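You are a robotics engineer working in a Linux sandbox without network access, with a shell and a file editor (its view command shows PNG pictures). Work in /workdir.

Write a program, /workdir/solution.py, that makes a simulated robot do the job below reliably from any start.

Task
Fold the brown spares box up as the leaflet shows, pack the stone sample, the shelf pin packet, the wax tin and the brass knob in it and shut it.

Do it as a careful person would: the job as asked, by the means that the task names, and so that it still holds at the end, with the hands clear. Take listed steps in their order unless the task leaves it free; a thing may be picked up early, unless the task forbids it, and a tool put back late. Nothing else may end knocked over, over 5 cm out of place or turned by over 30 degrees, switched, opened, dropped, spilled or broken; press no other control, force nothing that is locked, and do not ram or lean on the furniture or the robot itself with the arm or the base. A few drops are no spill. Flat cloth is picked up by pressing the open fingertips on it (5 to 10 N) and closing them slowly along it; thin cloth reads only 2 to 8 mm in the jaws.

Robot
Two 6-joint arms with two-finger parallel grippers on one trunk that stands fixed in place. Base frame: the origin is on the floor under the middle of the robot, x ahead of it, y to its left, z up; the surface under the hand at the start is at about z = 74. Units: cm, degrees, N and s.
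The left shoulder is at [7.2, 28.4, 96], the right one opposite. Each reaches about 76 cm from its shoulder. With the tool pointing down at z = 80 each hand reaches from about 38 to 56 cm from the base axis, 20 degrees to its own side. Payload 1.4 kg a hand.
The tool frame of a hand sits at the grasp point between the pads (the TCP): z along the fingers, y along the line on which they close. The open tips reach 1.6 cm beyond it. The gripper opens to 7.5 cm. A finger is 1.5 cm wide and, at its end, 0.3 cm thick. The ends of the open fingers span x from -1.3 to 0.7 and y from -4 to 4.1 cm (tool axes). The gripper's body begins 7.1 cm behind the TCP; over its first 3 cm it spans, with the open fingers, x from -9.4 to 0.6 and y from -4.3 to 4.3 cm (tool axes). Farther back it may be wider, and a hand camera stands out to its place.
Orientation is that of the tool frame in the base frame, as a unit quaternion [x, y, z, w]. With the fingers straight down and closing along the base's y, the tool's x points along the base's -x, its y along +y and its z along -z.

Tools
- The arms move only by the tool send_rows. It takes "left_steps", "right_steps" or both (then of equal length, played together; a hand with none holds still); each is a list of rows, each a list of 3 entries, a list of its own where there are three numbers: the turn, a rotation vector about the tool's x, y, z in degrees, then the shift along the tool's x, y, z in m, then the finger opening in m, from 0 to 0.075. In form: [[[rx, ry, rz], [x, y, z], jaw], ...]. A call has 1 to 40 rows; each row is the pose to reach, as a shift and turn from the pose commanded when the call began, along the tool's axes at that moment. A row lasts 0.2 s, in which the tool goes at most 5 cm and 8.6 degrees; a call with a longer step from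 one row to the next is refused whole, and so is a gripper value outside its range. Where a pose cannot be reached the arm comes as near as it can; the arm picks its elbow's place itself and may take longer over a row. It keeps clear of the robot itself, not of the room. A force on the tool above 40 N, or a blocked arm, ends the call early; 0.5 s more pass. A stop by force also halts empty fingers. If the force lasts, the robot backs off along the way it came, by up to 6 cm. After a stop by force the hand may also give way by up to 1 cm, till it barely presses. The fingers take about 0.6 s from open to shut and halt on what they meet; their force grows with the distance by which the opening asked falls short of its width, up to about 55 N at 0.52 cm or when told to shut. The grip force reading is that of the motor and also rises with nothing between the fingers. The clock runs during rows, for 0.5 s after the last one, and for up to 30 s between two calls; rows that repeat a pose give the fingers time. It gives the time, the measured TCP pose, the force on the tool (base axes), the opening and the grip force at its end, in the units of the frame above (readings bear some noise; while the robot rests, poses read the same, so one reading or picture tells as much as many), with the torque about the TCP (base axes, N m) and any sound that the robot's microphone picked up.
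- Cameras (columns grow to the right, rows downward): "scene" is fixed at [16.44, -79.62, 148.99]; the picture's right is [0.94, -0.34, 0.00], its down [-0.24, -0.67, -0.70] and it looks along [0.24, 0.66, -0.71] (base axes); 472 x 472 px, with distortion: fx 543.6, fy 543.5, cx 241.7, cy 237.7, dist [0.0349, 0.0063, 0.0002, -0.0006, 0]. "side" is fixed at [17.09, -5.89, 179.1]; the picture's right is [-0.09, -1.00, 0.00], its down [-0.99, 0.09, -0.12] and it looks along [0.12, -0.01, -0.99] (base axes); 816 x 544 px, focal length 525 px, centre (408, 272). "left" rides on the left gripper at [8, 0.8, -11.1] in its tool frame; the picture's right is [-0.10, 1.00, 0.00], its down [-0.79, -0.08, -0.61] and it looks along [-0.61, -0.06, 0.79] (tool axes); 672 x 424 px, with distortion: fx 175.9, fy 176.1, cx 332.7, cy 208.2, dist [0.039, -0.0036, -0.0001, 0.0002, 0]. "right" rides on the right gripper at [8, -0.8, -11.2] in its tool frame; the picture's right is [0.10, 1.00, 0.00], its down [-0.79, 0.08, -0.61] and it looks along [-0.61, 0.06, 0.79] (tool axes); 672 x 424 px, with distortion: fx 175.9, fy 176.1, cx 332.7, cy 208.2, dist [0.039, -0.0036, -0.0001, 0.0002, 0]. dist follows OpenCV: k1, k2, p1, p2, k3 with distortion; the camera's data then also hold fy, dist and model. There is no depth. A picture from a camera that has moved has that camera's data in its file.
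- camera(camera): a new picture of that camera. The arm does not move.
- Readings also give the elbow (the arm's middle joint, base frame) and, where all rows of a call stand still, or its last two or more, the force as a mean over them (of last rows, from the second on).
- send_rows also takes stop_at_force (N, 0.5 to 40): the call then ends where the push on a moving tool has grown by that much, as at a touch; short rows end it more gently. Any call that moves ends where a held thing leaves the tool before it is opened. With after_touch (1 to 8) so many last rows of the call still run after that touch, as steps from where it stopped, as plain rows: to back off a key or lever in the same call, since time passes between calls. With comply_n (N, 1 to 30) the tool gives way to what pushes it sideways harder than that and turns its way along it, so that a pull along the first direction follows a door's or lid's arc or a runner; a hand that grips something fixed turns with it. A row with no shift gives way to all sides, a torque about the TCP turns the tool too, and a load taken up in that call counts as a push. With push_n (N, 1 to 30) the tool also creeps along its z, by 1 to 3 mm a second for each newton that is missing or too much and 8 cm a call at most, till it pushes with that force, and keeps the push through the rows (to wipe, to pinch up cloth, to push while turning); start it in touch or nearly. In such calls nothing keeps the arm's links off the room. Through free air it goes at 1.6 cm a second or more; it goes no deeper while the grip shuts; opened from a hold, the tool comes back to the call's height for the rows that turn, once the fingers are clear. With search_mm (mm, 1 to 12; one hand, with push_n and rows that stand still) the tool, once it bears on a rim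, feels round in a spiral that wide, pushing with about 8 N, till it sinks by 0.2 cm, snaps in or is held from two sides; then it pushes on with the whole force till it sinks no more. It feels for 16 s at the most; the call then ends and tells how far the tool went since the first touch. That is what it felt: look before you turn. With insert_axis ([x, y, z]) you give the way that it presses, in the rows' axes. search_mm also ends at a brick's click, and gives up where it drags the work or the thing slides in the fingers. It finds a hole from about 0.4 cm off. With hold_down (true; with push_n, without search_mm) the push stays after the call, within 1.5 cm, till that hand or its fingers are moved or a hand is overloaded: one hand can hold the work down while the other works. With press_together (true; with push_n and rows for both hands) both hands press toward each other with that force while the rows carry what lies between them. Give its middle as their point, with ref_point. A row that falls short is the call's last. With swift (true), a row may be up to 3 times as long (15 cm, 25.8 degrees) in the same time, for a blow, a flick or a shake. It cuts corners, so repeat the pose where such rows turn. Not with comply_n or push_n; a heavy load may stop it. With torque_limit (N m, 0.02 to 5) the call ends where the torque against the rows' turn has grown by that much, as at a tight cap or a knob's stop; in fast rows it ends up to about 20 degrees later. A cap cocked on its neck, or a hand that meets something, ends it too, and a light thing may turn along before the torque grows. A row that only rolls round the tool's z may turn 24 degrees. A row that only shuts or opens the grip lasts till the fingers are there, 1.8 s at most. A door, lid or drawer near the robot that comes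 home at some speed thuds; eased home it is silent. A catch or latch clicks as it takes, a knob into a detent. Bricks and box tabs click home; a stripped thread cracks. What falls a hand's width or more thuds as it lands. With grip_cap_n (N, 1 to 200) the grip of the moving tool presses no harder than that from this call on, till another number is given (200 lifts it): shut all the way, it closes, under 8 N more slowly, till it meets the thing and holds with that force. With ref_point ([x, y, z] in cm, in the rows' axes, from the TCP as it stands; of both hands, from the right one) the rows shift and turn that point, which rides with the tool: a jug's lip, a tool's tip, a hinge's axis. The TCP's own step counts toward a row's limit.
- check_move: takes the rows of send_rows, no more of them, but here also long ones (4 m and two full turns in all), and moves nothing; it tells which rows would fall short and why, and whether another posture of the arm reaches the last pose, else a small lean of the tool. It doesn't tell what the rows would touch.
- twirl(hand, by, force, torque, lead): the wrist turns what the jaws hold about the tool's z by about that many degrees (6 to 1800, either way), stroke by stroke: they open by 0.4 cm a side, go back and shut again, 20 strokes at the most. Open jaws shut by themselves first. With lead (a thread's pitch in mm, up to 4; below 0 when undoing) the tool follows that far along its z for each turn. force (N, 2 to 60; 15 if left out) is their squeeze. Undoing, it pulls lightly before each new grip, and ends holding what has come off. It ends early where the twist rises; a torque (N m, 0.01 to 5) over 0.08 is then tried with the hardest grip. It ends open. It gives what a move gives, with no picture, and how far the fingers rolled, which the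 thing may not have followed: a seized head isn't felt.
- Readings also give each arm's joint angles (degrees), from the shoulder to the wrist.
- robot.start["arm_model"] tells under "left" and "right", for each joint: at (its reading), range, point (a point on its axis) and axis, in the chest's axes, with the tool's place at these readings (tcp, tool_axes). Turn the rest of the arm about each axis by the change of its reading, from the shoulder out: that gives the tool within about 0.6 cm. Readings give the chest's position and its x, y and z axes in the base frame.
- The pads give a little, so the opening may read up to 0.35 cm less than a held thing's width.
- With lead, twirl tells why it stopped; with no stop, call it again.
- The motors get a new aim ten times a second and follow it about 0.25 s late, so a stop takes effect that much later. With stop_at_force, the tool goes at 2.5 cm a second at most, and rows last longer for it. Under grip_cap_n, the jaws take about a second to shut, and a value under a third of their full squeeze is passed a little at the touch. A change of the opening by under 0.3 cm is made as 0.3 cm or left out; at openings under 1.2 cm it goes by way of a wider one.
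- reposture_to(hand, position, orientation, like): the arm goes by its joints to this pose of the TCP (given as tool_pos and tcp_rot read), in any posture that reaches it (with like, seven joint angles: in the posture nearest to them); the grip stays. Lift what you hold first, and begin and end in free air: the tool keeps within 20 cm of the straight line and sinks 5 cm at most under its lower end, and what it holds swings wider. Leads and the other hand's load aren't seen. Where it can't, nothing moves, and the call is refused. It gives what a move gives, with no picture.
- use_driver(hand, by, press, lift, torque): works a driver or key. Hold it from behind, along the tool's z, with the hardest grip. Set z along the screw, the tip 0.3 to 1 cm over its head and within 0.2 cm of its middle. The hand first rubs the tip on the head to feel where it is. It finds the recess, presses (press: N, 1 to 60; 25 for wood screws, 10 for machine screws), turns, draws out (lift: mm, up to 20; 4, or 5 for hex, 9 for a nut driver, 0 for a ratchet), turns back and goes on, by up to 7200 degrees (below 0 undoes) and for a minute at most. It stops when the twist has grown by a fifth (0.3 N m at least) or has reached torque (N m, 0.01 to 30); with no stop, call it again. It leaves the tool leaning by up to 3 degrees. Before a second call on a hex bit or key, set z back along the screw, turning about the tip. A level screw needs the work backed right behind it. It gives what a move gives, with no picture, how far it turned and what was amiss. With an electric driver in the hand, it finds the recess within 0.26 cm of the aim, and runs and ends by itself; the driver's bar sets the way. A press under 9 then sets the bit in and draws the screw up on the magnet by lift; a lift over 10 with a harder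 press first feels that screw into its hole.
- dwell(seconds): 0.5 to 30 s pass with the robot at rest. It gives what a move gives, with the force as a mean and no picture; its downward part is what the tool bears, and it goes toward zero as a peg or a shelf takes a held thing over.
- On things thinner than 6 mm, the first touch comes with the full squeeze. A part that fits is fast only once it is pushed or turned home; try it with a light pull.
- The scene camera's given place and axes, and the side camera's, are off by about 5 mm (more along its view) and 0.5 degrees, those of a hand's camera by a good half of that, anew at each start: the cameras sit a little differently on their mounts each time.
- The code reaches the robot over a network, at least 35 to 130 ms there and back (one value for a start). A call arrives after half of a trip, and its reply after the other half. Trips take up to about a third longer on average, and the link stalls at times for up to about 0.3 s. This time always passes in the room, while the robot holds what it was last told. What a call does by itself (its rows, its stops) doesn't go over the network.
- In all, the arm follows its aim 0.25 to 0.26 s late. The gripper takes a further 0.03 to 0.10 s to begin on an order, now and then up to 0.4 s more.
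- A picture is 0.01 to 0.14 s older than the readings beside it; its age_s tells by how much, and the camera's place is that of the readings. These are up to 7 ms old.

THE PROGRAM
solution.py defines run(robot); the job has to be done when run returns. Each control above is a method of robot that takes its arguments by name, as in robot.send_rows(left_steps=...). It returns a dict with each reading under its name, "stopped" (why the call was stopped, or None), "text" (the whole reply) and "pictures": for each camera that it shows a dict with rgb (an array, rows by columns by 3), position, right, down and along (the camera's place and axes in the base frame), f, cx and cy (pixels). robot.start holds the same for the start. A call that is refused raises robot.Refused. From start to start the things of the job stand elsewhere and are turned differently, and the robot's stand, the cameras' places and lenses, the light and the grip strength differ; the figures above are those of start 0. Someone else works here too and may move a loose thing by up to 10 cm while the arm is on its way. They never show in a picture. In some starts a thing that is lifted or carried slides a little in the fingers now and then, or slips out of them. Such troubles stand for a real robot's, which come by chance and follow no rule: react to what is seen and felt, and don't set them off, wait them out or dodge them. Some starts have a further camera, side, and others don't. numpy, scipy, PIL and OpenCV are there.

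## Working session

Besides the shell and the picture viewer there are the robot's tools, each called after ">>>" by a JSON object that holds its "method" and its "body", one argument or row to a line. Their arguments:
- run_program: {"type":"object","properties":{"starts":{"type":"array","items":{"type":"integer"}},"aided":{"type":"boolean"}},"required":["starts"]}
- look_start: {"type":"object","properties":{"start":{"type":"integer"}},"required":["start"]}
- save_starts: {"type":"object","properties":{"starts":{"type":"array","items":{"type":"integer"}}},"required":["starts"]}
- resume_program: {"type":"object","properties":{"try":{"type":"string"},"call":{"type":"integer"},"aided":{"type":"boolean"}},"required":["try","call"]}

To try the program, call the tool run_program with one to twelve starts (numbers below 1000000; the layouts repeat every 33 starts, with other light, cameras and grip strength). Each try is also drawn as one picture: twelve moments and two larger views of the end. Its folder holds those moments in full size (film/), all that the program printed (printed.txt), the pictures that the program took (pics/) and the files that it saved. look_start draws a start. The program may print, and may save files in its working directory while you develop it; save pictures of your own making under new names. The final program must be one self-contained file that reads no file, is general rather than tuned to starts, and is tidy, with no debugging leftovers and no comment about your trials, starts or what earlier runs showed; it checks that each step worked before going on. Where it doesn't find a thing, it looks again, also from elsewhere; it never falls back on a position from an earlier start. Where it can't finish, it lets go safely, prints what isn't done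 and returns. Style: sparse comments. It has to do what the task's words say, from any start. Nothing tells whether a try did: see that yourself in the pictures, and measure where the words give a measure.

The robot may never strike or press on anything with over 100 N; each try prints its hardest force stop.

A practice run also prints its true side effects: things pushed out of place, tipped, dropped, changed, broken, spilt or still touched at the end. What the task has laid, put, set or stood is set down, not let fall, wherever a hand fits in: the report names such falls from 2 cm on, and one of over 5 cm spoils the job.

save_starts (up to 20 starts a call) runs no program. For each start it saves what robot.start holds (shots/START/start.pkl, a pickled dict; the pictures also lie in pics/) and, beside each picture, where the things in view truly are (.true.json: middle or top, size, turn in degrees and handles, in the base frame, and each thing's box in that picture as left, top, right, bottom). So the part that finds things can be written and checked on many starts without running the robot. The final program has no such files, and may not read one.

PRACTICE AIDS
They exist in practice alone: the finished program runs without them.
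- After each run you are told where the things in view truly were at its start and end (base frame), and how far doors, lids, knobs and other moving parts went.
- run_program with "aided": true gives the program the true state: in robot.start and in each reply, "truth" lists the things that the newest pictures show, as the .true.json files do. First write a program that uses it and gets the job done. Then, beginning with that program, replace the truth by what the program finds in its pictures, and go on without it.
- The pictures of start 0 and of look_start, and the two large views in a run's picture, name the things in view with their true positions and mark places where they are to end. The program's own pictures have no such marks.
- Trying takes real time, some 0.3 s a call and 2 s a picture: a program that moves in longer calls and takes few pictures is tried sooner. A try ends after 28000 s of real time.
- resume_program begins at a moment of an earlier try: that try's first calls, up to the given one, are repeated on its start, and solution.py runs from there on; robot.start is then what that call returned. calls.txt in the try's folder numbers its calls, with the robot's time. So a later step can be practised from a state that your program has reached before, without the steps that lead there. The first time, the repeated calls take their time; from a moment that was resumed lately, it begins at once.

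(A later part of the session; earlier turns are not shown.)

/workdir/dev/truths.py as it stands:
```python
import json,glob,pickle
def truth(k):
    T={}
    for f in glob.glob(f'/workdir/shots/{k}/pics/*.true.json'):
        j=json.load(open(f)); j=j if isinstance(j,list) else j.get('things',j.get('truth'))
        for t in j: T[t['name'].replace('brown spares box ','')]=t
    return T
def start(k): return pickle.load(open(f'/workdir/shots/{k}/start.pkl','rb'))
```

```bash
cd /workdir; cat src/d_cell.py
```

```text
# ---------------------------------------------------------------- moving and looking

WORLD = np.eye(4)
Shot = namedtuple('Shot', 'camera view nominal q reading')
Sighting = namedtuple('Sighting', 'shot placing camera weight')
ARM_SPREAD = [1, 1, 1, 4, 4, 4] + [0.25] * 3 + [0.3] * 3 + [0.4, 0.4, 1, 0.5]


def at(R, p, jaw=None):
    return pose(R, p), jaw


class Cell:
    """The two arms and the cameras, with what is known of the box."""

    def __init__(self, robot):
        self.robot = robot
        self.arms = {hand: Arm(hand, robot.start) for hand in HANDS}
        self.scene_errors, self.whites = np.zeros(6), {}
        self.sightings, self.placings = [], []
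        self.box, self.angles, self.clicks = WORLD, {}, 0
        self.things, self.table, self.limit, self.place = {}, None, None, None

    def call(self, control, **arguments):
        try:
            reply = getattr(self.robot, control)(**arguments)
        except self.robot.Refused as refusal:
            for arm in self.arms.values():
                arm.resync()
            raise Unreachable(f'{control} was refused: {refusal}') from None
        for arm in self.arms.values():
            arm.read(reply)
        self.clicks += sum(line.count('click') for line in reply['text'].splitlines() if line.startswith('heard'))
        return reply

    def wait(self, seconds):
        self.call('dwell', seconds=seconds)

    def jump(self, hand, P):
        """Goes through free air to a pose in the base frame, which also sets the commanded pose anew."""
        arm = self.arms[hand]
        q = arm.solve(P, arm.q)
        tool = arm.chain(q)[0]
        self.call('reposture_to', hand=hand, position=tool[:3, 3].tolist(),
                  orientation=Rotation.from_matrix(tool[:3, :3]).as_quat().tolist())
        arm.sent, arm.q_sent, arm.aim, arm.heading, arm.offset = tool, q, P, np.zeros(6), np.zeros(3)

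    def plan(self, ways, speed, spin, jaw_speed):
        """Rows that take the hands, in step, along straight lines through their (pose, jaw) waypoints."""
        rows = [{hand: (self.arms[hand].aim, self.arms[hand].q_sent, self.arms[hand].jaw) for hand in ways}]
        for i in range(max(map(len, ways.values()))):
            legs, n = {}, 1
            for hand, way in ways.items():
                (A, _, jaw), (B, to_jaw) = rows[-1][hand], way[min(i, len(way) - 1)]
                to_jaw = jaw if to_jaw is None else to_jaw
                legs[hand] = A, B, jaw, to_jaw
                n = max(n, *apart(A, B) / (speed, spin), abs(to_jaw - jaw) / jaw_speed)
            for k in sweep(0, 1, 1.001 / n)[1:]:
                row = {}
                for hand, (A, B, jaw, to_jaw) in legs.items():
                    arm, P = self.arms[hand], blend(A, B, k)
                    row[hand] = P, arm.solve(shift(*arm.offset) @ P, rows[-1][hand][1]), jaw + (to_jaw - jaw) * k
                rows.append(row)
        return rows[1:]

    def move_both(self, ways, frame=None, speed=3, spin=6, jaw_speed=2, hold=0, **options):
        """Moves the hands through waypoints, which are in the box frame unless another is given."""
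        frame = self.box if frame is None else frame
        rows = self.plan({hand: [(frame @ P, jaw) for P, jaw in way] for hand, way in ways.items()},
                         speed, spin, jaw_speed)
        rows += rows[-1:] * hold
        while rows:
            steps = {hand + '_steps': self.steps(hand, rows[:40]) for hand in ways}
            reply = self.call('send_rows', **steps, **options)
            stopped = reply['stopped'] or ('out of reach' if 'out of reach' in reply['text'] else None)
            if not stopped:
                rows = rows[40:]
                continue
            for hand in ways:
                self.arms[hand].resync()
            reached = re.search(r'row (\d+)', stopped)
            if 'left the tool' not in stopped or not reached:
                raise (Trouble if reply['stopped'] else Unreachable)(f'a move was stopped: {stopped}')
            rest = rows[max(int(reached[1]) - 1, 0):] or rows[-1:]
            rows = self.plan({hand: [row[hand][::2] for row in rest] for hand in ways}, speed, spin, OPEN)

    def reaches(self, ways, frame=WORLD):
        try:
            self.plan({hand: [(frame @ P, jaw) for P, jaw in way] for hand, way in ways.items()}, 4, 10, OPEN)
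        except Unreachable:
            return False
        return True

    def move(self, hand, *way, **how):
        self.move_both({hand: way}, **how)

    def steps(self, hand, rows):
        arm = self.arms[hand]
        origin = inv(arm.sent)
        poses = [origin @ arm.command(*row[hand]) for row in rows]
        return [[turn_of(D[:3, :3]).tolist(), (D[:3, 3] / 100).tolist(), float(np.clip(row[hand][2], 0, OPEN)) / 100]
                for D, row in zip(poses, rows)]

    def settle(self, hand, gain=1.0, limit=2.0):
        """Moves on by what the hand is short of its aim."""
        arm = self.arms[hand]
        arm.trim(gain, limit)
        self.move(hand, (arm.aim, None), frame=WORLD, hold=1)

    def relax(self, *hands):
        for arm in map(self.arms.get, hands):
            arm.aim, arm.offset = shift(*arm.offset) @ arm.aim, np.zeros(3)

    def aim(self, hand):
        return inv(self.box) @ self.arms[hand].aim

    def tip(self, hand):
        return (inv(self.box) @ self.arms[hand].now())[:3, 3]

    def camera_of(self, shot, errors=None):
        if shot.camera == 'scene':
            return nudged(shot.nominal, self.scene_errors if errors is None else errors)
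        arm = self.arms[shot.camera]
        return arm.true_camera(shot.q, shot.reading, shot.nominal, arm.errors if errors is None else errors)

    def shoot(self, camera):
        picture = self.robot.camera(camera=camera)['pictures'][camera]
        hidden = [BEAM]
        for hand, arm in self.arms.items():
            gripper, links = arm.silhouette()
            hidden += gripper if hand == camera else gripper + links
        arm = self.arms.get(camera)
        shot = Shot(camera, None, camera_pose(picture), arm and arm.q, arm and arm.reading)
        view = View(picture, self.camera_of(shot), hidden, self.whites.get(camera))
        self.whites[camera] = view.white
        return shot._replace(view=view)

    def views(self, cameras=('scene', *HANDS)):
        return [self.shoot(camera).view for camera in cameras]

    def calibrate(self, shots):
        """Takes shots of the flat blank where it now lies, and fits the errors of arms and cameras to all so far."""
        earlier = self.sightings
        self.placings.append([*self.box[:2, 3], yaw_of(self.box)])
        for rough in (True, False):
            self.sightings = list(earlier)
            for shot in shots:
                shot.view.camera = self.camera_of(shot)
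                good, due = align(shot.view, self.box, rough)
                if good > max(25, 0.55 * due):
                    spread = 2 * shot.view.spread + np.diag(np.repeat([0.08, 0.2], 3) ** 2)
                    self.sightings.append(Sighting(shot._replace(view=None), len(self.placings) - 1,
                                                   inv(self.box) @ shot.view.camera, inv(np.linalg.cholesky(spread))))
            self.fit_errors()
        for shot in shots:
            shot.view.camera = self.camera_of(shot)
        seen = [s.shot.camera for s in self.sightings[len(earlier):]]
        if min(seen.count(hand) for hand in HANDS) < 2:
            raise Trouble('the flat box is not seen well enough')

    def fit_errors(self):
        def split(x):
            return dict(zip((*HANDS, 'scene'), np.split(x[:38], (16, 32)))), x[38:].reshape(-1, 3)

        def misses(x):
            errors, placings = split(x)
            seen = [s.weight @ difference(flat(*placings[s.placing]) @ s.camera,
                                          self.camera_of(s.shot, errors[s.shot.camera])) for s in self.sightings]
            seen = [miss / (1 + miss @ miss / 30) ** 0.25 for miss in seen]
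            return np.concatenate([*seen, x[:38] / (ARM_SPREAD * 2 + [0.6] * 6), (x[38:] - start[38:]) / 10])

        start = np.concatenate([arm.errors for arm in self.arms.values()] + [self.scene_errors, *self.placings])
        errors, placings = split(least_squares(misses, start, ftol=1e-3, max_nfev=15).x)
        for hand, arm in self.arms.items():
            arm.errors = errors[hand]
            arm.aim = arm.true_tool(arm.q_sent, arm.chain(arm.q_sent)[0], arm.errors) @ TIP
        self.scene_errors, self.placings = errors['scene'], list(placings)
        self.box = flat(*placings[-1])


def ready(cell):
    """Both hands beside the box, looking at it."""
    cell.relax(*HANDS)
    cell.move_both({hand: [at(lean(hand, 10, 0, 90), (34, g * 21, TABLE + 13), OPEN)] for hand, g in SIDE.items()},
                   WORLD, hold=1)


def room_at(cell, P, jaw=OPEN):
    return card_distance(placed(cell.box, cell.angles), apply(P, gripper_skin(round(jaw)))).min()


def way_round(cell, hand, P, jaw):
    """Waypoints in the base frame that take the gripper to P, clear of the card."""
    arm, found = cell.arms[hand], []
    wide = max(jaw, arm.jaw)
    enough = min(2, room_at(cell, arm.aim, wide) - 0.2, room_at(cell, P, wide) - 0.2)
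    for aside, up in (0, 0), (0, 5), (6, 3), (8, 9), (13, 0), (14, 8):
        D = shift(0, SIDE[hand] * aside, up)
        for way in [P], [D @ arm.aim, P], [D @ P, P], [D @ arm.aim, D @ P, P]:
            if len(way) > 1 if aside or up else len(way) == 1:
                try:
                    rows = cell.plan({hand: [(Q, jaw) for Q in way]}, 3, 10, OPEN)
                except Unreachable:
                    continue
                found.append((min(room_at(cell, row[hand][0], wide) for row in rows), [(Q, jaw) for Q in way]))
                if found[-1][0] > enough:
                    return found[-1][1]
    return max(found, key=lambda f: f[0])[1] if found else [(P, jaw)]


def travel(cell, goals, frame=None, **how):
    """Takes each hand round the box to its (pose, jaw)."""
    frame = cell.box if frame is None else frame
    cell.move_both({hand: way_round(cell, hand, frame @ P, jaw) for hand, (P, jaw) in goals.items()}, WORLD, **how)


def tour(cell, stops, frame=None, hands=HANDS):
    """Shots from mirrored stops (lean angles, place)."""
    shots = []
    for angles, (x, y, z) in stops:
        goals = {hand: at(lean(hand, *angles), (x, SIDE[hand] * y, z), OPEN) for hand in hands}
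        with suppress(Unreachable):
            travel(cell, goals, frame, hold=1)
        shots += [cell.shoot(hand) for hand in hands]
    return shots


def locate(cell, views, spans, *guesses):
    """Fits the box to the views, from the angles so far or from guesses; looks wider if it has been moved."""
    cameras = [view.camera for view in views]

    def fit(box, angles):
        for view, camera in zip(views, cameras):
            view.camera = camera
        box, angles, support = fit_box(views, box, angles, spans)
        good, due = sum(support.values())
        return 2 * good - due, good / (due + 20), box, angles, support

    fits = []
    for angles in *guesses, cell.angles:
        if not fits or fits[-1][1] < 0.88:
            fits.append(fit(cell.box, angles))
    if max(f[1] for f in fits) < 0.65:
        around = [cell.box @ pose(rz(yaw), (x, y, 0)) for x in range(-12, 13, 3) for y in range(-12, 13, 3)
                  for yaw in range(-36, 37, 12)]
        for angles in *guesses, cell.angles:
            fits.append(fit(max(around, key=lambda P: area_score(views, placed(P, angles))), angles))
    _, share, box, angles, support = max(fits, key=lambda f: f[0])
    if share < 0.45:
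        raise Trouble('the box is not seen well enough')
    cell.box, cell.angles = flat(*box[:2, 3], yaw_of(box)), angles
    return support
```

```bash
cd /workdir; cat src/g_walls.py
```

```text
# ---------------------------------------------------------------- folding the walls

SPRING_BACK = 0.58
EAR_IN = 76
# the range of angles to search, the angle that a fold should leave, and the least that will do
Crease = namedtuple('Crease', 'low high likely least', defaults=(None, -180))
FROM_SIDE = (35, 0, 90), (0, 14, 12)
FROM_FRONT = (10, 25, 0), (-4, 12, 12)


def measure(cell, creases, views):
    hoped = {name: crease.likely for name, crease in creases.items() if crease.likely is not None}
    locate(cell, views, {name: crease[:2] for name, crease in creases.items()}, {**cell.angles, **hoped})


def look(cell, creases, stops=(FROM_SIDE, FROM_FRONT), hands=HANDS):
    """Measures the box's pose and the creases. Gives those that are not folded far enough."""
    cell.relax(*hands)
    middle = flat(np.clip(cell.box[0, 3], 33, 43), np.clip(cell.box[1, 3], -6, 6), 0)
    views = [shot.view for shot in tour(cell, stops, middle, hands)] + cell.views(['scene'])
    try:
        measure(cell, creases, views)
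    except Trouble:
        measure(cell, creases, [shot.view for shot in tour(cell, SURVEY, WORLD, hands)] + cell.views(['scene']))
    return [name for name, crease in creases.items() if cell.angles[name] < crease.least]


def pinch(along, broad, p):
    """A fingertip pose at p, from the way the fingers point and the way their broad side goes."""
    z = np.array(along) / norm(along)
    y = np.cross(broad, z)
    y /= norm(y)
    return pose(np.c_[np.cross(y, z), y, z], p)


def drawn_back(P, distance):
    return P @ shift(z=-distance)


def astride(hand, x, z, jaw, finger=0, pitch=0, y=3, roll=18):
    """The jaws close along the box's X. (x, z) is their middle, or the tip of the near (-1) or far (1) finger."""
    middle = np.array([x, SIDE[hand] * y, z]) - finger * jaw / 2 * np.array([cos(pitch), 0, sin(pitch)])
    return at(ry(-pitch) @ lean(hand, roll, 0, 90), middle, jaw)


def shut_on_card(cell, hand, *way, force=200, most=0.45):
    cell.move(hand, *way, (way[-1][0], 0), speed=2, hold=3, grip_cap_n=force)
    if not 0.04 < cell.arms[hand].width < most:
        raise Trouble(f'the {hand} hand did not get hold of the card')


def outside(cell, hand, P, distance):
    """A pose within reach that is drawn back from P in the plane of the card."""
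    poses = [drawn_back(P @ pose(ry(a)), d) for d in (distance, distance - 2) for a in (0, -12, 12)]
    return next((Q for Q in poses if cell.reaches({hand: [(Q, None)]}, cell.box)), poses[0])


def take_card(cell, hand, P, force=200, gap=4, most=0.45):
    """Comes in along the fingers and pinches the card at P."""
    travel(cell, {hand: (outside(cell, hand, P, 8), gap)})
    shut_on_card(cell, hand, (P, gap), force=force, most=most)


def let_go(cell, hand, gap=3, distance=8):
    P = cell.aim(hand)
    cell.move(hand, (P, gap), hold=1)
    cell.relax(hand)
    cell.move(hand, (outside(cell, hand, P, distance), gap), grip_cap_n=200)


def side_grip(cell, hand, x, pitch=0, angle=88):
    g, name = SIDE[hand], hand + ' side'
    return frames({name: angle})[name] @ pinch((sin(pitch), -g * cos(pitch), 0), (1, 0, 0), (x, g * 12.6, CARD / 2))


def tipped_forward(angle, pivot=-6.95):
    return shift(angle / 8, 0, min(angle / 25, 1)) @ about(ry(-angle), (pivot, 0, 0))


def slide_to(cell, hand, place):
    """Moves the box, which this hand holds, along the table."""
    P, cell.box = cell.aim(hand), place
    cell.move(hand, (P, 0), speed=1, spin=3, hold=1)
    cell.settle(hand)


def keep_in_place(cell, slack):
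    """Brings the box to its place if it is not there."""
    if cell.angles.get('right side', 0) < 60:
        lay_out(cell)
    elif not is_in_place(cell, slack):
        take_card(cell, 'right', side_grip(cell, 'right', 0, 0, 86))
        slide_to(cell, 'right', cell.place)
        let_go(cell, 'right')
        look(cell, {})


def is_cramped(cell):
    """Whether the leaflet keeps the flat box too near the robot for work at its front."""
    return cell.place[0, 3] < LEAST_X


def hold_out(cell, hand, G, force):
    """Holds the box by a side. A cramped box is carried out, so that its lid leans on the leaflet."""
    take_card(cell, hand, G, 40 if is_cramped(cell) else force)
    if is_cramped(cell):
        pivot = -6.95 if min(cell.angles[h + ' front ear'] for h in HANDS) > 60 else -12.6
        way = [(tipped_forward(a, pivot) @ G, 0) for a in sweep(0, 24, 6)]
        cell.move(hand, *way)
        cell.box = WORK_PLACE
        cell.move(hand, *way[::-1], speed=1, spin=3, hold=1)
        cell.settle(hand)


def put_back(cell, hand):
    if is_cramped(cell):
        slide_to(cell, hand, cell.place)
    let_go(cell, hand)


def fold_side(cell, attempt, hand):
    """Levers the side's edge off the table with one finger, then pushes the side over till it stays upright."""
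    g, other, R = SIDE[hand], OTHER[hand], lean(hand, 55)
    rest = cell.angles.get(hand + ' side', 0)

    def tip(y, z):
        return at(R, (0, g * y, z) - R[:, 1] * g * 2, 4)

    def arc(r, start, end):
        return [tip(10.1 + r * cos(a), r * sin(a)) for a in sweep(start, end, 8)]

    def press(z):
        return at(lean(other, 15), (0, -g * 3, z), 0)

    keep_in_place(cell, 2)
    cell.move_both({hand: [tip(17, 8), tip(17, 4)], other: [press(10), press(1.2)]}, hold=1, grip_cap_n=200)
    cell.move(other, press(-0.3), speed=0.7, hold=1)
    bear_down(cell, {other: [(cell.arms[other].aim, 0)]}, 18)
    cell.move(hand, tip(16.2, 1.2))
    cell.move(hand, tip(16.2, -0.8), speed=0.7, hold=1)
    table = -0.8 - cell.arms[hand].miss()[2]
    if rest < 15:
        low, deep = table - 0.35, (0, 0.15, -0.15, 0.3, 0)[attempt]
        cell.move(hand, tip(16, low), tip(14.85 - deep, low), tip(14.25 - deep, low + 0.55), *arc(4.25 - deep, 8, 32),
                  *arc(4.5, 40, 80), tip(16.5, 5), speed=0.8)
    fold = 156 + (min(2 * attempt + 88 - rest, 12) if rest > 70 else 0)
    cell.move(hand, tip(16.5, table + 0.25), tip(14, table + 0.25), speed=1)
    cell.move(hand, *arc(4, 15, fold), hold=1)
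    cell.wait(6)
    cell.move(hand, *arc(4, 130, 60), tip(16, 9))
    cell.relax(other)
    cell.move(other, press(11))


def fold_ear(cell, hand, end, fold):
    """Pinches the ear and turns it about its crease."""
    g, name, e = SIDE[hand], f'{hand} {end} ear', 1 if end == 'back' else -1
    rest = cell.angles[name]

    def grip(a):
        G = pinch((e * sin(slant), -g * cos(slant), 0), (e, 0, 0), (e * 9.4, g * 13.3, CARD / 2))
        return frames({hand + ' side': 86, name: a})[name] @ G

    for slant, least in ((0, 28), (8, 33), (8, 38), (15, 44)) if end == 'front' else ((4, rest), (9, rest)):
        start = max(rest, least)
        around = pose(grip(start)[:3, :3], grip(rest)[:3, 3])
        above = [(drawn_back(grip(90 if end == 'front' else start), 7), 7), (drawn_back(around, 6), 7)]
        if cell.reaches({hand: above + [(shift(-0.1) @ around, 7), (grip(start), 3)]}, cell.box):
            break
    cell.move(hand, *above)
    while fold > 134 and not cell.reaches({hand: [(grip(a), 0) for a in sweep(start, fold + 0.5, 20)]}, cell.box):
        fold -= 2
    shut_on_card(cell, hand, (around, 7), (grip(start), 3), force=20)
    cell.move(hand, *[(grip(a), 0) for a in sweep(start, fold, 6.5)], spin=7)
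    cell.wait(5)
    cell.move(hand, *[(grip(a), 0) for a in sweep(fold, SPRING_BACK * fold, 6.5)], spin=7)
    let_go(cell, hand, 2.5)


def fold_ears(cell, attempt, hand, ends):
    other = OTHER[hand]
    keep_in_place(cell, 0.5 if attempt else 1)
    ends = [end for end in ends if cell.angles[f'{hand} {end} ear'] < EAR_IN]
    (hold_out if 'front' in ends else take_card)(cell, other, side_grip(cell, other, -1, 0, 84), 20)
    for end in ends:
        fold_ear(cell, hand, end, 146 + 2 * min(attempt, 2))
    cell.move(hand, (shift(0, SIDE[hand] * 6, 1) @ cell.aim(hand), None))
    cell.move(other, (side_grip(cell, other, -1, 0, 96), 0), hold=2)
    put_back(cell, other)


def tip_forward(cell, attempt, hand):
    """Tips the box onto its front, which creases the front wall and lifts its edge off the table."""
    G, most = side_grip(cell, hand, 0, -12, 86), 55 + 4 * min(attempt, 3)

    def tipped(a, box):
        return blend(box, WORK_PLACE, ramp(a, 10, 35)) @ tipped_forward(a) @ G, 0

    take_card(cell, hand, G)
    cell.move(hand, *[tipped(a, cell.box) for a in sweep(5, most, 5)], frame=WORLD)
    cell.wait(4)
    cell.box = cell.place
    cell.move(hand, *[tipped(a, cell.box) for a in sweep(most - 5, 3, 5)], frame=WORLD)
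    let_go(cell, hand)


def hold_down(cell, hand):
    """Holds the box by a side, pressing it on the table."""
    G = side_grip(cell, hand, 2.8, 0, 89)
    hold_out(cell, hand, G, 40)
    cell.move(hand, (drawn_back(G, -0.5), 0))


def crease_top(cell, attempt, hand):
    """Pinches the inner wall and bends it over the front wall till it keeps a square fold."""
    def near(x, z, jaw=7.4, pitch=0):
        return astride(hand, x, z, jaw, -1, pitch, 0, 33)

    def bent(front, tilt, wall=5.25):
        return near(-6.95 - wall * cos(front) + 2.6 * sin(tilt), 0.1 + wall * sin(front) + 2.6 * cos(tilt), 0, -tilt)

    keep_in_place(cell, 0.5 if attempt else 1)
    front, top = cell.angles['front'], cell.angles.get('top', 0)
    hold_down(cell, OTHER[hand])
    travel(cell, {hand: astride(hand, -8, 13, 7.4, 0, 0, 10, 33)})
    if top < 30:
        ways = [[near(-18.3, z, 7.4, pitch) for z in (9, 2.3)] for pitch in (0, -4, -8, -12)]
        cell.move(hand, *next((way for way in ways if cell.reaches({hand: way}, cell.box)), ways[0]))
        cell.move(hand, *[near(-6.95 - 10.6 * cos(a), 10.7 * sin(a) - np.interp(a, (20, 62), (1.4, 2.7)))
                          for a in range(22, 95, 8)], speed=1.5)
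        cell.move(hand, near(-6.6, 7.95, 0), jaw_speed=1, hold=2, grip_cap_n=200)
        cell.move(hand, *[bent(*a, 4.8) for a in ((100, 15), (100, 30), (80, 34))], speed=1)
    else:
        take_card(cell, hand, bent(front, front + top - 90)[0], gap=5)
    cell.move(hand, bent(55, 40, 4.9), bent(30, 47, 4.9), bent(8, 53, 5), bent(-8, 55, 5), speed=1, hold=1)
    cell.wait(5)
    cell.move(hand, bent(20, 50), bent(40, 50), bent(56, 50), bent(34, 33), speed=1)
    let_go(cell, hand)
    put_back(cell, OTHER[hand])


def roll_inner(cell, hand):
    """One finger stands the front wall up, the other rolls the inner wall down behind the ears."""
    arm = cell.arms[hand]

    def near(x, z, jaw=7.4, pitch=0):
        return astride(hand, x, z, jaw, -1, pitch)

    cell.move(hand, near(-13.4, 10.5), near(-13.4, 1.3), grip_cap_n=30)
    cell.move(hand, *[near(-7.05 - 5.3 * cos(a), max(1.3, 5.3 * sin(a) - 1.2)) for a in range(30, 88, 8)], speed=1)
    for stop in ((-7.3, 4.3, 7.4, 38), (-7.3, 4.3, 7.4, 38), (-7.4, 4.2, 4.6, 38), (-7.3, 4, 4.4, 18),
                 (-7.2, 3.6, 4.2, 4), (-7.1, 2.8, 3.5), (-7.05, 2.2, 2.7), (-7.05, 1.8, 1.6)):
        arm.trim(0.7, 1.6)
        cell.move(hand, near(*stop), speed=1, jaw_speed=0.5)
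        if arm.width > stop[2] + 0.7:
            raise Trouble('the inner wall jams')


def latch_inner(cell, attempt, hand):
    """Squeezes the doubled wall and drags its inner side down till both tabs click into the floor."""
    keep_in_place(cell, 1)
    hold_down(cell, OTHER[hand])
    travel(cell, {hand: astride(hand, -10, 13, 7.4, y=12)})
    if cell.angles['front'] < 80:
        cell.clicks = 0
        roll_inner(cell, hand)
    else:
        cell.move(hand, astride(hand, -6.3, 9, 4), astride(hand, -6.3, 2.5, 4))
    for y, force in (3, 12), (3, 17), (5.5, 14), (2, 22):
        if cell.clicks >= 2:
            break

        def wall(z, jaw):
            return astride(hand, -6.65, z, jaw, y=y)
        cell.relax(hand)
        cell.move(hand, wall(1.7, 2.4), wall(0.6, 2.4), speed=1, jaw_speed=1, hold=1)
        cell.move(hand, wall(0.8, 1.4), wall(1.4, 0.6), wall(1.9, 0), speed=0.3, hold=3, grip_cap_n=25)
        cell.move(hand, wall(1.9, 0), hold=2, grip_cap_n=force)
        cell.move(hand, wall(0, 0), speed=0.3, hold=1)
        cell.move(hand, wall(0.6, 0), wall(0.6, 2.4))
    let_go(cell, hand, 3, 9)
    put_back(cell, OTHER[hand])


def fold_till(cell, creases, action, *arguments, stops=(FROM_SIDE, FROM_FRONT), done=lambda: True):
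    """Tries a fold, with a look after each try."""
    for attempt in range(5):
        try:
            action(cell, attempt, *arguments)
        except Trouble as trouble:
            print(trouble)
            withdraw(cell)
            with suppress(Trouble):
                measure(cell, creases, cell.views())
        short = look(cell, creases, stops)
        if not short and done():
            return
    raise Trouble(f'the {(short or list(creases))[0]} does not stay folded')


def put_side_up(cell, hand):
    creases = {hand + ' side': Crease(0, 110, 87, 84), hand + ' front ear': Crease(-40, 5),
               hand + ' back ear': Crease(-40, 5)}
    fold_till(cell, creases, fold_side, hand)


def put_ears_in(cell, hand, ends=('back', 'front')):
    creases = {f'{hand} {end} ear': Crease(-40, 110, 85, EAR_IN) for end in ends}
    fold_till(cell, {**creases, 'left side': Crease(70, 100), 'right side': Crease(70, 100)}, fold_ears, hand, ends)


def put_back_ears_in(cell):
    """A cramped box needs both back ears in before its lid can be lifted."""
    for hand in HANDS if is_cramped(cell) else ():
        put_ears_in(cell, hand, ['back'])


def start_front(cell):
    fold_till(cell, {'front': Crease(0, 50, 24, 16), 'right side': Crease(70, 100)}, tip_forward, 'right')


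def start_inner(cell):
    fold_till(cell, {'front': Crease(5, 60, 25), 'top': Crease(0, 120, 82, 70)}, crease_top, 'left')


def put_front_up(cell):
    creases = {'front': Crease(10, 100, 90, 84), 'top': Crease(60, 110, 90), 'inner': Crease(-10, 110, 90)}
    fold_till(cell, creases, latch_inner, 'left', done=lambda: cell.clicks >= 2)
    cell.angles.update(top=90, inner=90)
```

```bash
cd /workdir; cat src/b_arm.py; sed -n 1,211p src/a_geometry.py
```

```text
# ---------------------------------------------------------------- the arms

JOINTS = [0, 1, 3, 4, 5, 6]
TIP = shift(z=1.6)
OPEN = 7.5
DOWN = ry(180)
FRICTION_LAG = np.array([0.07, 0.2, 0.23, 0.7, 0.55, 0.65])
# Balls (x, y, z, radius) round the gripper, in the frame of the fingertips.
BALLS = np.array([[8.9, 0, -13.8, 2.3], [0, 0, -1, 2.5]]
                 + [[x, y, -6.6, 4.3] for x in (-8.4, -2) for y in (-3.5, 0, 3.5)]
                 + [[-4.4, 0, z, 3.4] for z in range(-12, -22, -3)] + [[x, 0, -14, 1.4] for x in (0, 3, 6)])
BEAM = [(x, y, z) for x in (-15, 15.4) for y in (-45, 45) for z in (79.6, 85.5)]


def lean(hand, roll=0, pitch=0, yaw=0):
    """Fingers down; the wrist leans to its own side (roll) or to the robot (pitch), the body swings in (yaw)."""
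    g = SIDE[hand]
    return rx(-g * roll) @ ry(-pitch) @ rz(-g * yaw) @ DOWN


@lru_cache(None)
def gripper_parts(jaw):
    """Corners of the gripper's convex parts, in the frame of the fingertips."""
    parts = []
    for g in (1, -1):
        for span in (((0, -0.6), (4.5, -4.5)), ((4.5, -4.5), (6.2, -9.4), (8, -9.4))):
            parts.append([(x, g * (jaw / 2 + t), -d) for d, wide in span for x in (0.7, wide)
                          for t in (0, 0.3 + 0.26 * d)])
    parts.append([(x, y, z) for x in (-9.4, 0.7) for y in (-4.3, 4.3) for z in (-8, -10.5)])
    parts.append([(-4.4 + 2.9 * cos(a), 2.9 * sin(a), z) for a in range(0, 360, 45) for z in (-10.5, -21)])
    parts.append([(x, y, z) for x, z in ((7, -14), (10, -14), (8.6, -12.4), (8.6, -15.4)) for y in (-2, 2)])
    return [np.array(p, float) for p in parts]


@lru_cache(None)
def gripper_skin(jaw):
    """Points all over the gripper, in the frame of the fingertips."""
    return np.unique(np.concatenate([(k * part[:, None] + (1 - k) * part).reshape(-1, 3)
                                     for part in gripper_parts(jaw) for k in (0.25, 0.5)]).round(1), axis=0)


class Arm:
    """Kinematics, calibration and row planning of one arm. Poses are those of the fingertips."""

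    def __init__(self, hand, start):
        model, chest = start['arm_model'][hand], np.array(start['chest position'])
        self.hand = hand
        self.zero = np.array(model['at'])[JOINTS]
        self.limits = np.array(model['range'], float)[JOINTS]
        self.points = np.array(model['point'])[JOINTS] + chest
        axes = np.array(model['axis'])[JOINTS]
        self.axes = axes / norm(axes, axis=1)[:, None]
        self.tool = pose(squared_up(np.transpose(model['tool_axes'])), model['tcp'] + chest)
        # joint offsets (6), camera shift and turn (6), shoulder shift and yaw (4)
        self.errors = np.zeros(16)
        self.jaw, self.offset = min(start[hand + '_gripper_width'], OPEN), np.zeros(3)
        self.read(start)
        self.resync()

    def read(self, reply):
        h = self.hand
        self.q = np.array(reply[h + '_joint angles'])[JOINTS]
        self.reading = pose(Rotation.from_quat(reply[h + '_tcp_rot']).as_matrix(), reply[h + '_tool_pos'])
        self.force = np.array(reply[h + '_force'])
        self.width = reply[h + '_gripper_width']

    def resync(self):
        self.sent, self.q_sent, self.aim, self.heading = self.reading, self.q, self.now(), np.zeros(6)

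    def chain(self, q):
        A, axes, points = np.eye(4), [], []
        for axis, point, angle in zip(self.axes, self.points, q - self.zero):
            axes.append(A[:3, :3] @ axis)
            points.append(apply(A, point))
            A = A @ about(turn(axis * angle), point)
        return A @ self.tool, np.array(axes), np.array(points)

    def shoulder(self, errors):
        return shift(*errors[12:15]) @ about(rz(errors[15]), self.points[0])

    def true_tool(self, q, reading, errors):
        return self.shoulder(errors) @ self.chain(q + errors[:6])[0] @ inv(self.chain(q)[0]) @ reading

    def true_camera(self, q, reading, camera, errors):
        mount = pose(turn(errors[9:12]), errors[6:9])
        return self.true_tool(q, reading, errors) @ inv(reading) @ camera @ mount

    def now(self):
        return self.true_tool(self.q, self.reading, self.errors) @ TIP

    def solve(self, P, q):
        """Joint readings that bring the fingertips to P, searched from q."""
        goal, bias = inv(self.shoulder(self.errors)) @ P @ inv(TIP), self.errors[:6]
        for _ in range(30):
            C, axes, points = self.chain(q + bias)
            miss = np.r_[goal[:3, 3] - C[:3, 3], 15 * np.radians(turn_of(goal[:3, :3] @ C[:3, :3].T))]
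            if norm(miss) < 0.01:
                break
            J = np.vstack([np.cross(axes, C[:3, 3] - points).T, 15 * axes.T])
            step = np.linalg.solve(J.T @ J + np.eye(6), J.T @ miss)
            step *= min(1, 0.4 / abs(step).max())
            q = np.clip(q + np.degrees(step), self.limits[:, 0] + 1, self.limits[:, 1] - 1)
        if norm(miss) > 0.05:
            raise Unreachable(f'the {self.hand} hand cannot reach {P[:3, 3].round(1)}')
        if self.room(q) < 0.6:
            raise Unreachable(f'the {self.hand} hand would meet the robot at {P[:3, 3].round(1)}')
        return q

    def room(self, q):
        """Clearance of hand and wrist from the beam that carries the arms."""
        C, _, points = self.chain(q)
        centres = np.r_[apply(C @ TIP, BALLS[:, :3]), points[3:5]]
        d = np.c_[centres[:, 0] - 15.4, np.maximum(79.6 - centres[:, 2], centres[:, 2] - 85.5)]
        return (norm(np.maximum(d, 0), axis=1) + np.minimum(d.max(1), 0) - np.r_[BALLS[:, 3], 5.6, 5.1]).min()

    def command(self, aim, q, jaw):
        """The TCP pose to send for a row, leading each joint by its friction."""
        self.heading = np.clip(self.heading + (q - self.q_sent) / 0.15, -1, 1)
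        self.aim, self.q_sent, self.jaw = aim, q, jaw
        self.sent = self.chain(q + FRICTION_LAG * self.heading)[0]
        return self.sent

    def miss(self):
        return self.aim[:3, 3] - self.now()[:3, 3]

    def trim(self, gain=1.0, limit=2.0):
        offset = self.offset + gain * self.miss()
        self.offset = offset * min(1, limit / max(norm(offset), 1e-6))

    def silhouette(self):
        """Convex point sets that cover gripper and arm."""
        P, points = self.now(), self.chain(self.q)[2]
        cube = np.array([(x, y, z) for x in (-1, 1) for y in (-1, 1) for z in (-1, 1)])
        links = [np.r_[a + 4 * cube, b + 4 * cube] for a, b in zip(points[:4], points[1:5])]
        return [apply(P, part) for part in gripper_parts(round(self.width, 1))], links
"""Folds the spares box from its flat blank, packs the four things in it and shuts it.

Lengths are in cm, angles in degrees. The box frame lies under the middle of the box's floor,
with X from the front wall to the lid, Y across and Z up.
"""
import re
from collections import namedtuple
from contextlib import suppress
from functools import lru_cache
from itertools import product

import cv2
import numpy as np
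from scipy.optimize import least_squares
from scipy.spatial.transform import Rotation

cv2.setNumThreads(1)

HANDS = ('left', 'right')
SIDE = {'left': 1, 'right': -1}
OTHER = {'left': 'right', 'right': 'left'}
TABLE = 74.0


class Trouble(Exception):
    """A step did not go as it should."""


class Unreachable(Trouble):
    """A planned move is out of reach or too near the robot's body."""


# ---------------------------------------------------------------- geometry

inv, norm = np.linalg.inv, np.linalg.norm


def sin(a):
    return np.sin(np.radians(a))


def cos(a):
    return np.cos(np.radians(a))


def wrap(a, period=360):
    return (a + period / 2) % period - period / 2


def turn(v):
    """Rotation matrix of a rotation vector."""
    return cv2.Rodrigues(np.radians(np.asarray(v, float)))[0]


def turn_of(R):
    return np.degrees(Rotation.from_matrix(R).as_rotvec())


def rx(a):
    return turn((a, 0, 0))


def ry(a):
    return turn((0, a, 0))


def rz(a):
    return turn((0, 0, a))


def pose(R=None, p=(0, 0, 0)):
    P = np.eye(4)
    if R is not None:
        P[:3, :3] = R
    P[:3, 3] = p
    return P


def shift(x=0, y=0, z=0):
    return pose(None, (x, y, z))


def about(R, p):
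    return pose(R, p - R @ np.asarray(p, float))


def flat(x, y, yaw):
    return pose(rz(yaw), (x, y, TABLE))


def yaw_of(P):
    return np.degrees(np.arctan2(P[1, 0], P[0, 0]))


def apply(P, points):
    return np.asarray(points, float) @ P[:3, :3].T + P[:3, 3]


def blend(A, B, k):
    return pose(turn(k * turn_of(B[:3, :3] @ A[:3, :3].T)) @ A[:3, :3], A[:3, 3] + k * (B[:3, 3] - A[:3, 3]))


def nudged(P, d):
    return pose(turn(d[3:]) @ P[:3, :3], P[:3, 3] + d[:3])


def difference(A, B):
    return np.r_[B[:3, 3] - A[:3, 3], turn_of(B[:3, :3] @ A[:3, :3].T)]


def apart(A, B):
    return norm(difference(A, B).reshape(2, 3), axis=1)


def squared_up(M):
    u, _, vt = np.linalg.svd(np.asarray(M, float))
    return u @ vt


def sweep(a, b, step):
    return np.linspace(a, b, int(np.ceil(abs(b - a) / step)) + 1)


# ---------------------------------------------------------------- the blank

CARD = 0.16
Panel = namedtuple('Panel', 'parent outline pivot axis')


def mirrored(outline):
    return [(x, -y) for x, y in outline][::-1]


def across(*half):
    return list(half) + mirrored(half)


def blank_panels():
    panels = {
        'floor': Panel(None, across((6.95, 10.1), (-6.95, 10.1)), (0, 0), (0, 0)),
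        'front': Panel('floor', across((-6.95, 10.1), (-12.2, 10.1)), (-6.95, 0), (0, 1)),
        'top': Panel('front', across((-12.2, 9.9), (-12.66, 9.9)), (-12.2, 0), (0, 1)),
        'inner': Panel('top', across((-12.66, 9.9), (-17.76, 9.6)), (-12.66, 0), (0, 1)),
        'back': Panel('floor', across((12.2, 10.1), (6.95, 10.1)), (6.95, 0), (0, -1)),
        'lid': Panel('back', across((25.35, 9.75), (12.2, 9.75)), (12.2, 0), (0, -1)),
        'flap': Panel('lid', across((29.85, 8.1), (25.35, 9.25)), (25.35, 0), (0, -1)),
    }
    side = [(-6.75, 10.1), (6.75, 10.1), (6.75, 15.3), (-6.75, 15.3)]
    front_ear = [(-6.75, 10.4), (-6.75, 15.15), (-10.7, 15.15), (-12.6, 14.2), (-12.6, 10.4)]
    back_ear = [(6.75, 10.4), (12.45, 10.4), (12.45, 14.2), (10.55, 15.15), (6.75, 15.15)]
    wing = [(12.7, 9.75), (24.85, 9.75), (23.2, 14.2), (17.6, 14.2), (15.9, 13.35), (14.4, 12.35), (13.3, 11.25)]
    for hand, g in SIDE.items():
        own = list if g > 0 else mirrored
        panels[hand + ' side'] = Panel('floor', own(side), (0, g * 10.1), (g, 0))
        panels[hand + ' front ear'] = Panel(hand + ' side', own(front_ear), (-6.75, g * 12), (0, 1))
        panels[hand + ' back ear'] = Panel(hand + ' side', own(back_ear), (6.75, g * 12), (0, -1))
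        panels[hand + ' wing'] = Panel('lid', own(wing), (18, g * 9.75), (g, 0))
    return panels


PANELS = blank_panels()
NAMES = list(PANELS)


def frames(angles):
    """Each panel's pose in the box frame; points of the flat blank are its local coordinates."""
    out = {'floor': np.eye(4)}
    for name, p in list(PANELS.items())[1:]:
        a = angles.get(name, 0)
        out[name] = out[p.parent] @ about(turn((a * p.axis[0], a * p.axis[1], 0)), (*p.pivot, CARD / 2))
    return out


def hangs_on(name, hinge):
    return name is not None and (name == hinge or hangs_on(PANELS[name].parent, hinge))


def outline_tables():
    bounds = np.zeros((len(NAMES), 7, 3))
    samples = []
    for k, p in enumerate(PANELS.values()):
        corners = np.array(p.outline, float)
        for i, (a, b) in enumerate(zip(corners, np.roll(corners, -1, 0))):
            d = (b - a) / norm(b - a)
            out = np.array([d[1], -d[0]])
            bounds[k, i] = (*out, -out @ a)
            n = int(round(norm(b - a) / 0.8))
            samples += [(k, *(a + (b - a) * (j + 0.5) / n), *d, *out) for j in range(n)]
    samples = np.array(samples)
    return bounds, samples[:, 0].astype(int), samples[:, 1:3], samples[:, 3:5], samples[:, 5:7]


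BOUNDS, EDGE_PANEL, EDGE_POINT, EDGE_ALONG, EDGE_OUT = outline_tables()
MOVES = {hinge: np.array([hangs_on(n, hinge) for n in NAMES]) for hinge in NAMES}
CORNERS = [np.c_[p.outline, np.full(len(p.outline), CARD / 2)] for p in PANELS.values()]


def placed(box, angles):
    return box @ np.array(list(frames(angles).values()))


def card_distance(panels, points):
    """About how far each point is from the nearest card."""
    local = (np.asarray(points, float) - panels[:, None, :3, 3]) @ panels[:, :3, :3]
    beside = (BOUNDS[..., :2] @ local[..., :2].transpose(0, 2, 1) + BOUNDS[..., 2:]).max(1).clip(0)
    return np.hypot(beside, local[..., 2]).min(0)


def far_extent(box, angles):
    """The largest x that the box reaches."""
    return max(apply(P, corners)[:, 0].max() for P, corners in zip(placed(box, angles), CORNERS))
```

```bash
cd /workdir; cat dev/t14.py; echo ------; cat dev/fake.py; echo ------; grep -n "THINGS" -A12 src/c_vision.py | sed -n 1,40p; cat dev/mk.sh; cat S.sh; nproc
```

```text
from fake import *
from truths import truth
job.locate=lambda c,*a:None
FOOT=[63.5,75,70,70,70,75,70,75,70,70,70,80,75,75,70,75,75,80,70,70,75,75,75,75,65,70,75,80,75,75,70,75,75]
job.spot_near=lambda c,v,n,where,w: shift(-5)@where if w==12 else where
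mv=job.Cell.move
def move(c,h,*w,**k):
    mv(c,h,*w,**k)
    if c.arms[h].width<.1 and getattr(c,'held',0): c.arms[h].width=c.held
job.Cell.move=move
pk=job.pick
def pick(c,n,*a):
    c.held=THINGS[n].pinch[2]-.4
    h,G=pk(c,n,*a); c.say.append(f"{n.split()[-1]}(t{np.degrees(np.arccos(-G[2,2])):.0f})"); return h,G
job.pick=pick
pi=job.pull_in
def pull_in(c,h,n): c.say.append('PULL'); pi(c,h,n)
job.pull_in=pull_in
dg=job.drag
def drag(c,g):
    y=yaw_of(c.box); dg(c,g); c.say.append(f'[{y:.0f}>{yaw_of(c.box):.0f} s{norm(c.arms["left"].aim[:2,3]-c.arms["right"].aim[:2,3]):.0f}]')
job.drag=drag
for k in map(int,sys.argv[1:] or range(33)):
    T=truth(k); c=dry_cell(true_box(T)); c.limit=FOOT[k]-1.2; c.place=flat(min(39.2,c.limit-29.85),0,0); c.say=[]; c.held=None; job.ready(c)
    c.table=job.TABLE_GRID[...,0]>FOOT[k]-52; c.things={n:flat(*T[n]['centre'][:2],T[n]['yaw']+90) for n in THINGS}
    try: job.clear_table(c); t=c.robot.t; job.lay_out(c); job.close_look(c); print(k,round(t),round(c.robot.t),*c.say,*warnings())
    except Trouble as e: print(k,*c.say,'!!',e,traceback.extract_tb(e.__traceback__)[-5].lineno if isinstance(e,Unreachable) else ''); warnings()
------
# ideal robot for dry runs: checks reach, steps and the hands' gap
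import harness,sys
from harness import *
from truths import start
class Fake:
    Refused=RuntimeError
    def __init__(s): s.start=start(23); s.n=0; s.t=0; s.truth={}
def dry_cell(box,angles={},quiet=True):
    c=job.Cell(Fake()); c.box=box; c.angles=dict(angles); c.limit=62
    def sync():
        for a in c.arms.values(): a.q=a.q_sent; a.reading=a.chain(a.q)[0]; a.width=a.jaw
    def send_rows(**k):
        for h in HANDS:
            rows=k.get(h+'_steps')
            if not rows: continue
            P=[np.eye(4)]+[pose(turn(r[0]),np.array(r[1])*100) for r in rows]
            m=np.max([apart(a,b) for a,b in zip(P,P[1:])],0)
            if m[0]>5 or m[1]>8.6: log('   STEP',where(),m)
            n=len(rows)
        c.robot.t+=.2*n+.6; c.robot.n+=1
        return dict(stopped=None,text='')
    c.robot.send_rows=send_rows; c.robot.reposture_to=lambda **k:dict(text='')
    def dwell(seconds): c.robot.t+=seconds; return dict(text='')
    c.robot.dwell=dwell
    c.call=lambda n,**k:(getattr(c.robot,n)(**k),sync())[0]; c.shoot=lambda cam:job.Shot(cam,None,None,None,None); c.calibrate=lambda s:None
    for h in HANDS: c.jump(h,pose(DOWN,(30,SIDE[h]*20,97)))
    sync(); return c
class Out:
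    def __init__(s): s.l=[]; s.b=''
    def write(s,t):
        s.b+=t
        if t.endswith('\n'): s.l.append(s.b.strip()); s.b=''
    def flush(s): pass
harness.LOG=Out(); harness.patch()
def warnings():
    w=[l for l in harness.LOG.l if l.startswith(('NEAR','TABLE','STEP','TROUBLE'))]; harness.LOG.l=[]; return w
------
271:THINGS = {
272-    'stone sample': Thing((5, 7, 1.8), False, (0.5, 4.4, 5.4, 25), (2.4, 90)),
273-    'shelf pin packet': Thing((5.4, 4, 1.8), False, (0.5, 3.4, 5.8, 8), (-2.9, 0)),
274-    'wax tin': Thing((5, 5, 1.9), True, (0.5, 4.4, 5.4, 15), (2.4, 90)),
275-    'brass knob': Thing((3.4, 3.4, 2), True, (1.15, 1.1, 3.6, 20), (-2.9, 0)),
276-}
277-
278-
279-def ramp(x, zero, one):
280-    return np.clip((x - zero) / (one - zero), 0, 1)
281-
282-
283-def likeness(view, name):
--
299:    (width, length, height), is_round = THINGS[name][:2]
300-    if not is_round:
301-        return np.array([(x * length / 2, y * width / 2, z) for x in (-1, 1) for y in (-1, 1) for z in (0, height)])
302-    rings = ((1.5, 0), (1.7, 0.4), (0.8, 2)) if name == 'brass knob' else ((2.45, 1.1), (2.45, 1.9))
303-    return np.array([(r * cos(a), r * sin(a), z) for r, z in rings for a in range(0, 360, 20)])
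304-
305-
306-def radius(name):
307-    return norm(solid(name)[:, :2], axis=1).max()
308-
309-
310-def disc(reach, size):
311-    return (np.hypot(*np.mgrid[-size:size + 1, -size:size + 1]) <= reach).astype(np.float32)
--
316:    width, length, height = THINGS[name].size
317-    grid = table_grid((xs[0] - 8, xs[1] + 8), (ys[0] - 8, ys[1] + 8), 0.5, 0.6 * height)
318-    maps = [likeness(view, name) * view.known for view in views]
319-    sums = np.zeros((*grid.shape[:2], 3), np.float32)
320-    for view, like in zip(views, maps):
321-        weight = np.minimum(1, 40 / norm(grid - view.camera[:3, 3], axis=2, keepdims=True)) ** 2
322-        sums += weight * view.from_above(np.dstack([like, likeness(view, None) * view.known, view.known]), grid)
323-    inside, around = (cv2.filter2D(sums, -1, k / k.sum()) for k in
324-                      (disc(min(width, length) - 0.6, 16), disc(2 * radius(name) + 5, 16) - disc(2 * radius(name) + 2, 16)))
325-    score = inside[..., 0] / (inside[..., 2] + 0.04) * ramp(around[..., 1] / (around[..., 2] + 0.02), 0.3, 0.9)
326-    score = score[16:-16, 16:-16]
327-    if score.max() < 0.3:
#!/bin/sh
cat /workdir/src/[a-z]_*.py > /workdir/dev/job.py
#!/bin/sh
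# S.sh 'args': stub solution calling the harness
/workdir/dev/mk.sh
cat > /workdir/solution.py <<X
import sys
sys.path.insert(0,'/workdir/dev')
import harness
$2
def run(robot): harness.run(robot,$1)
X
2
```

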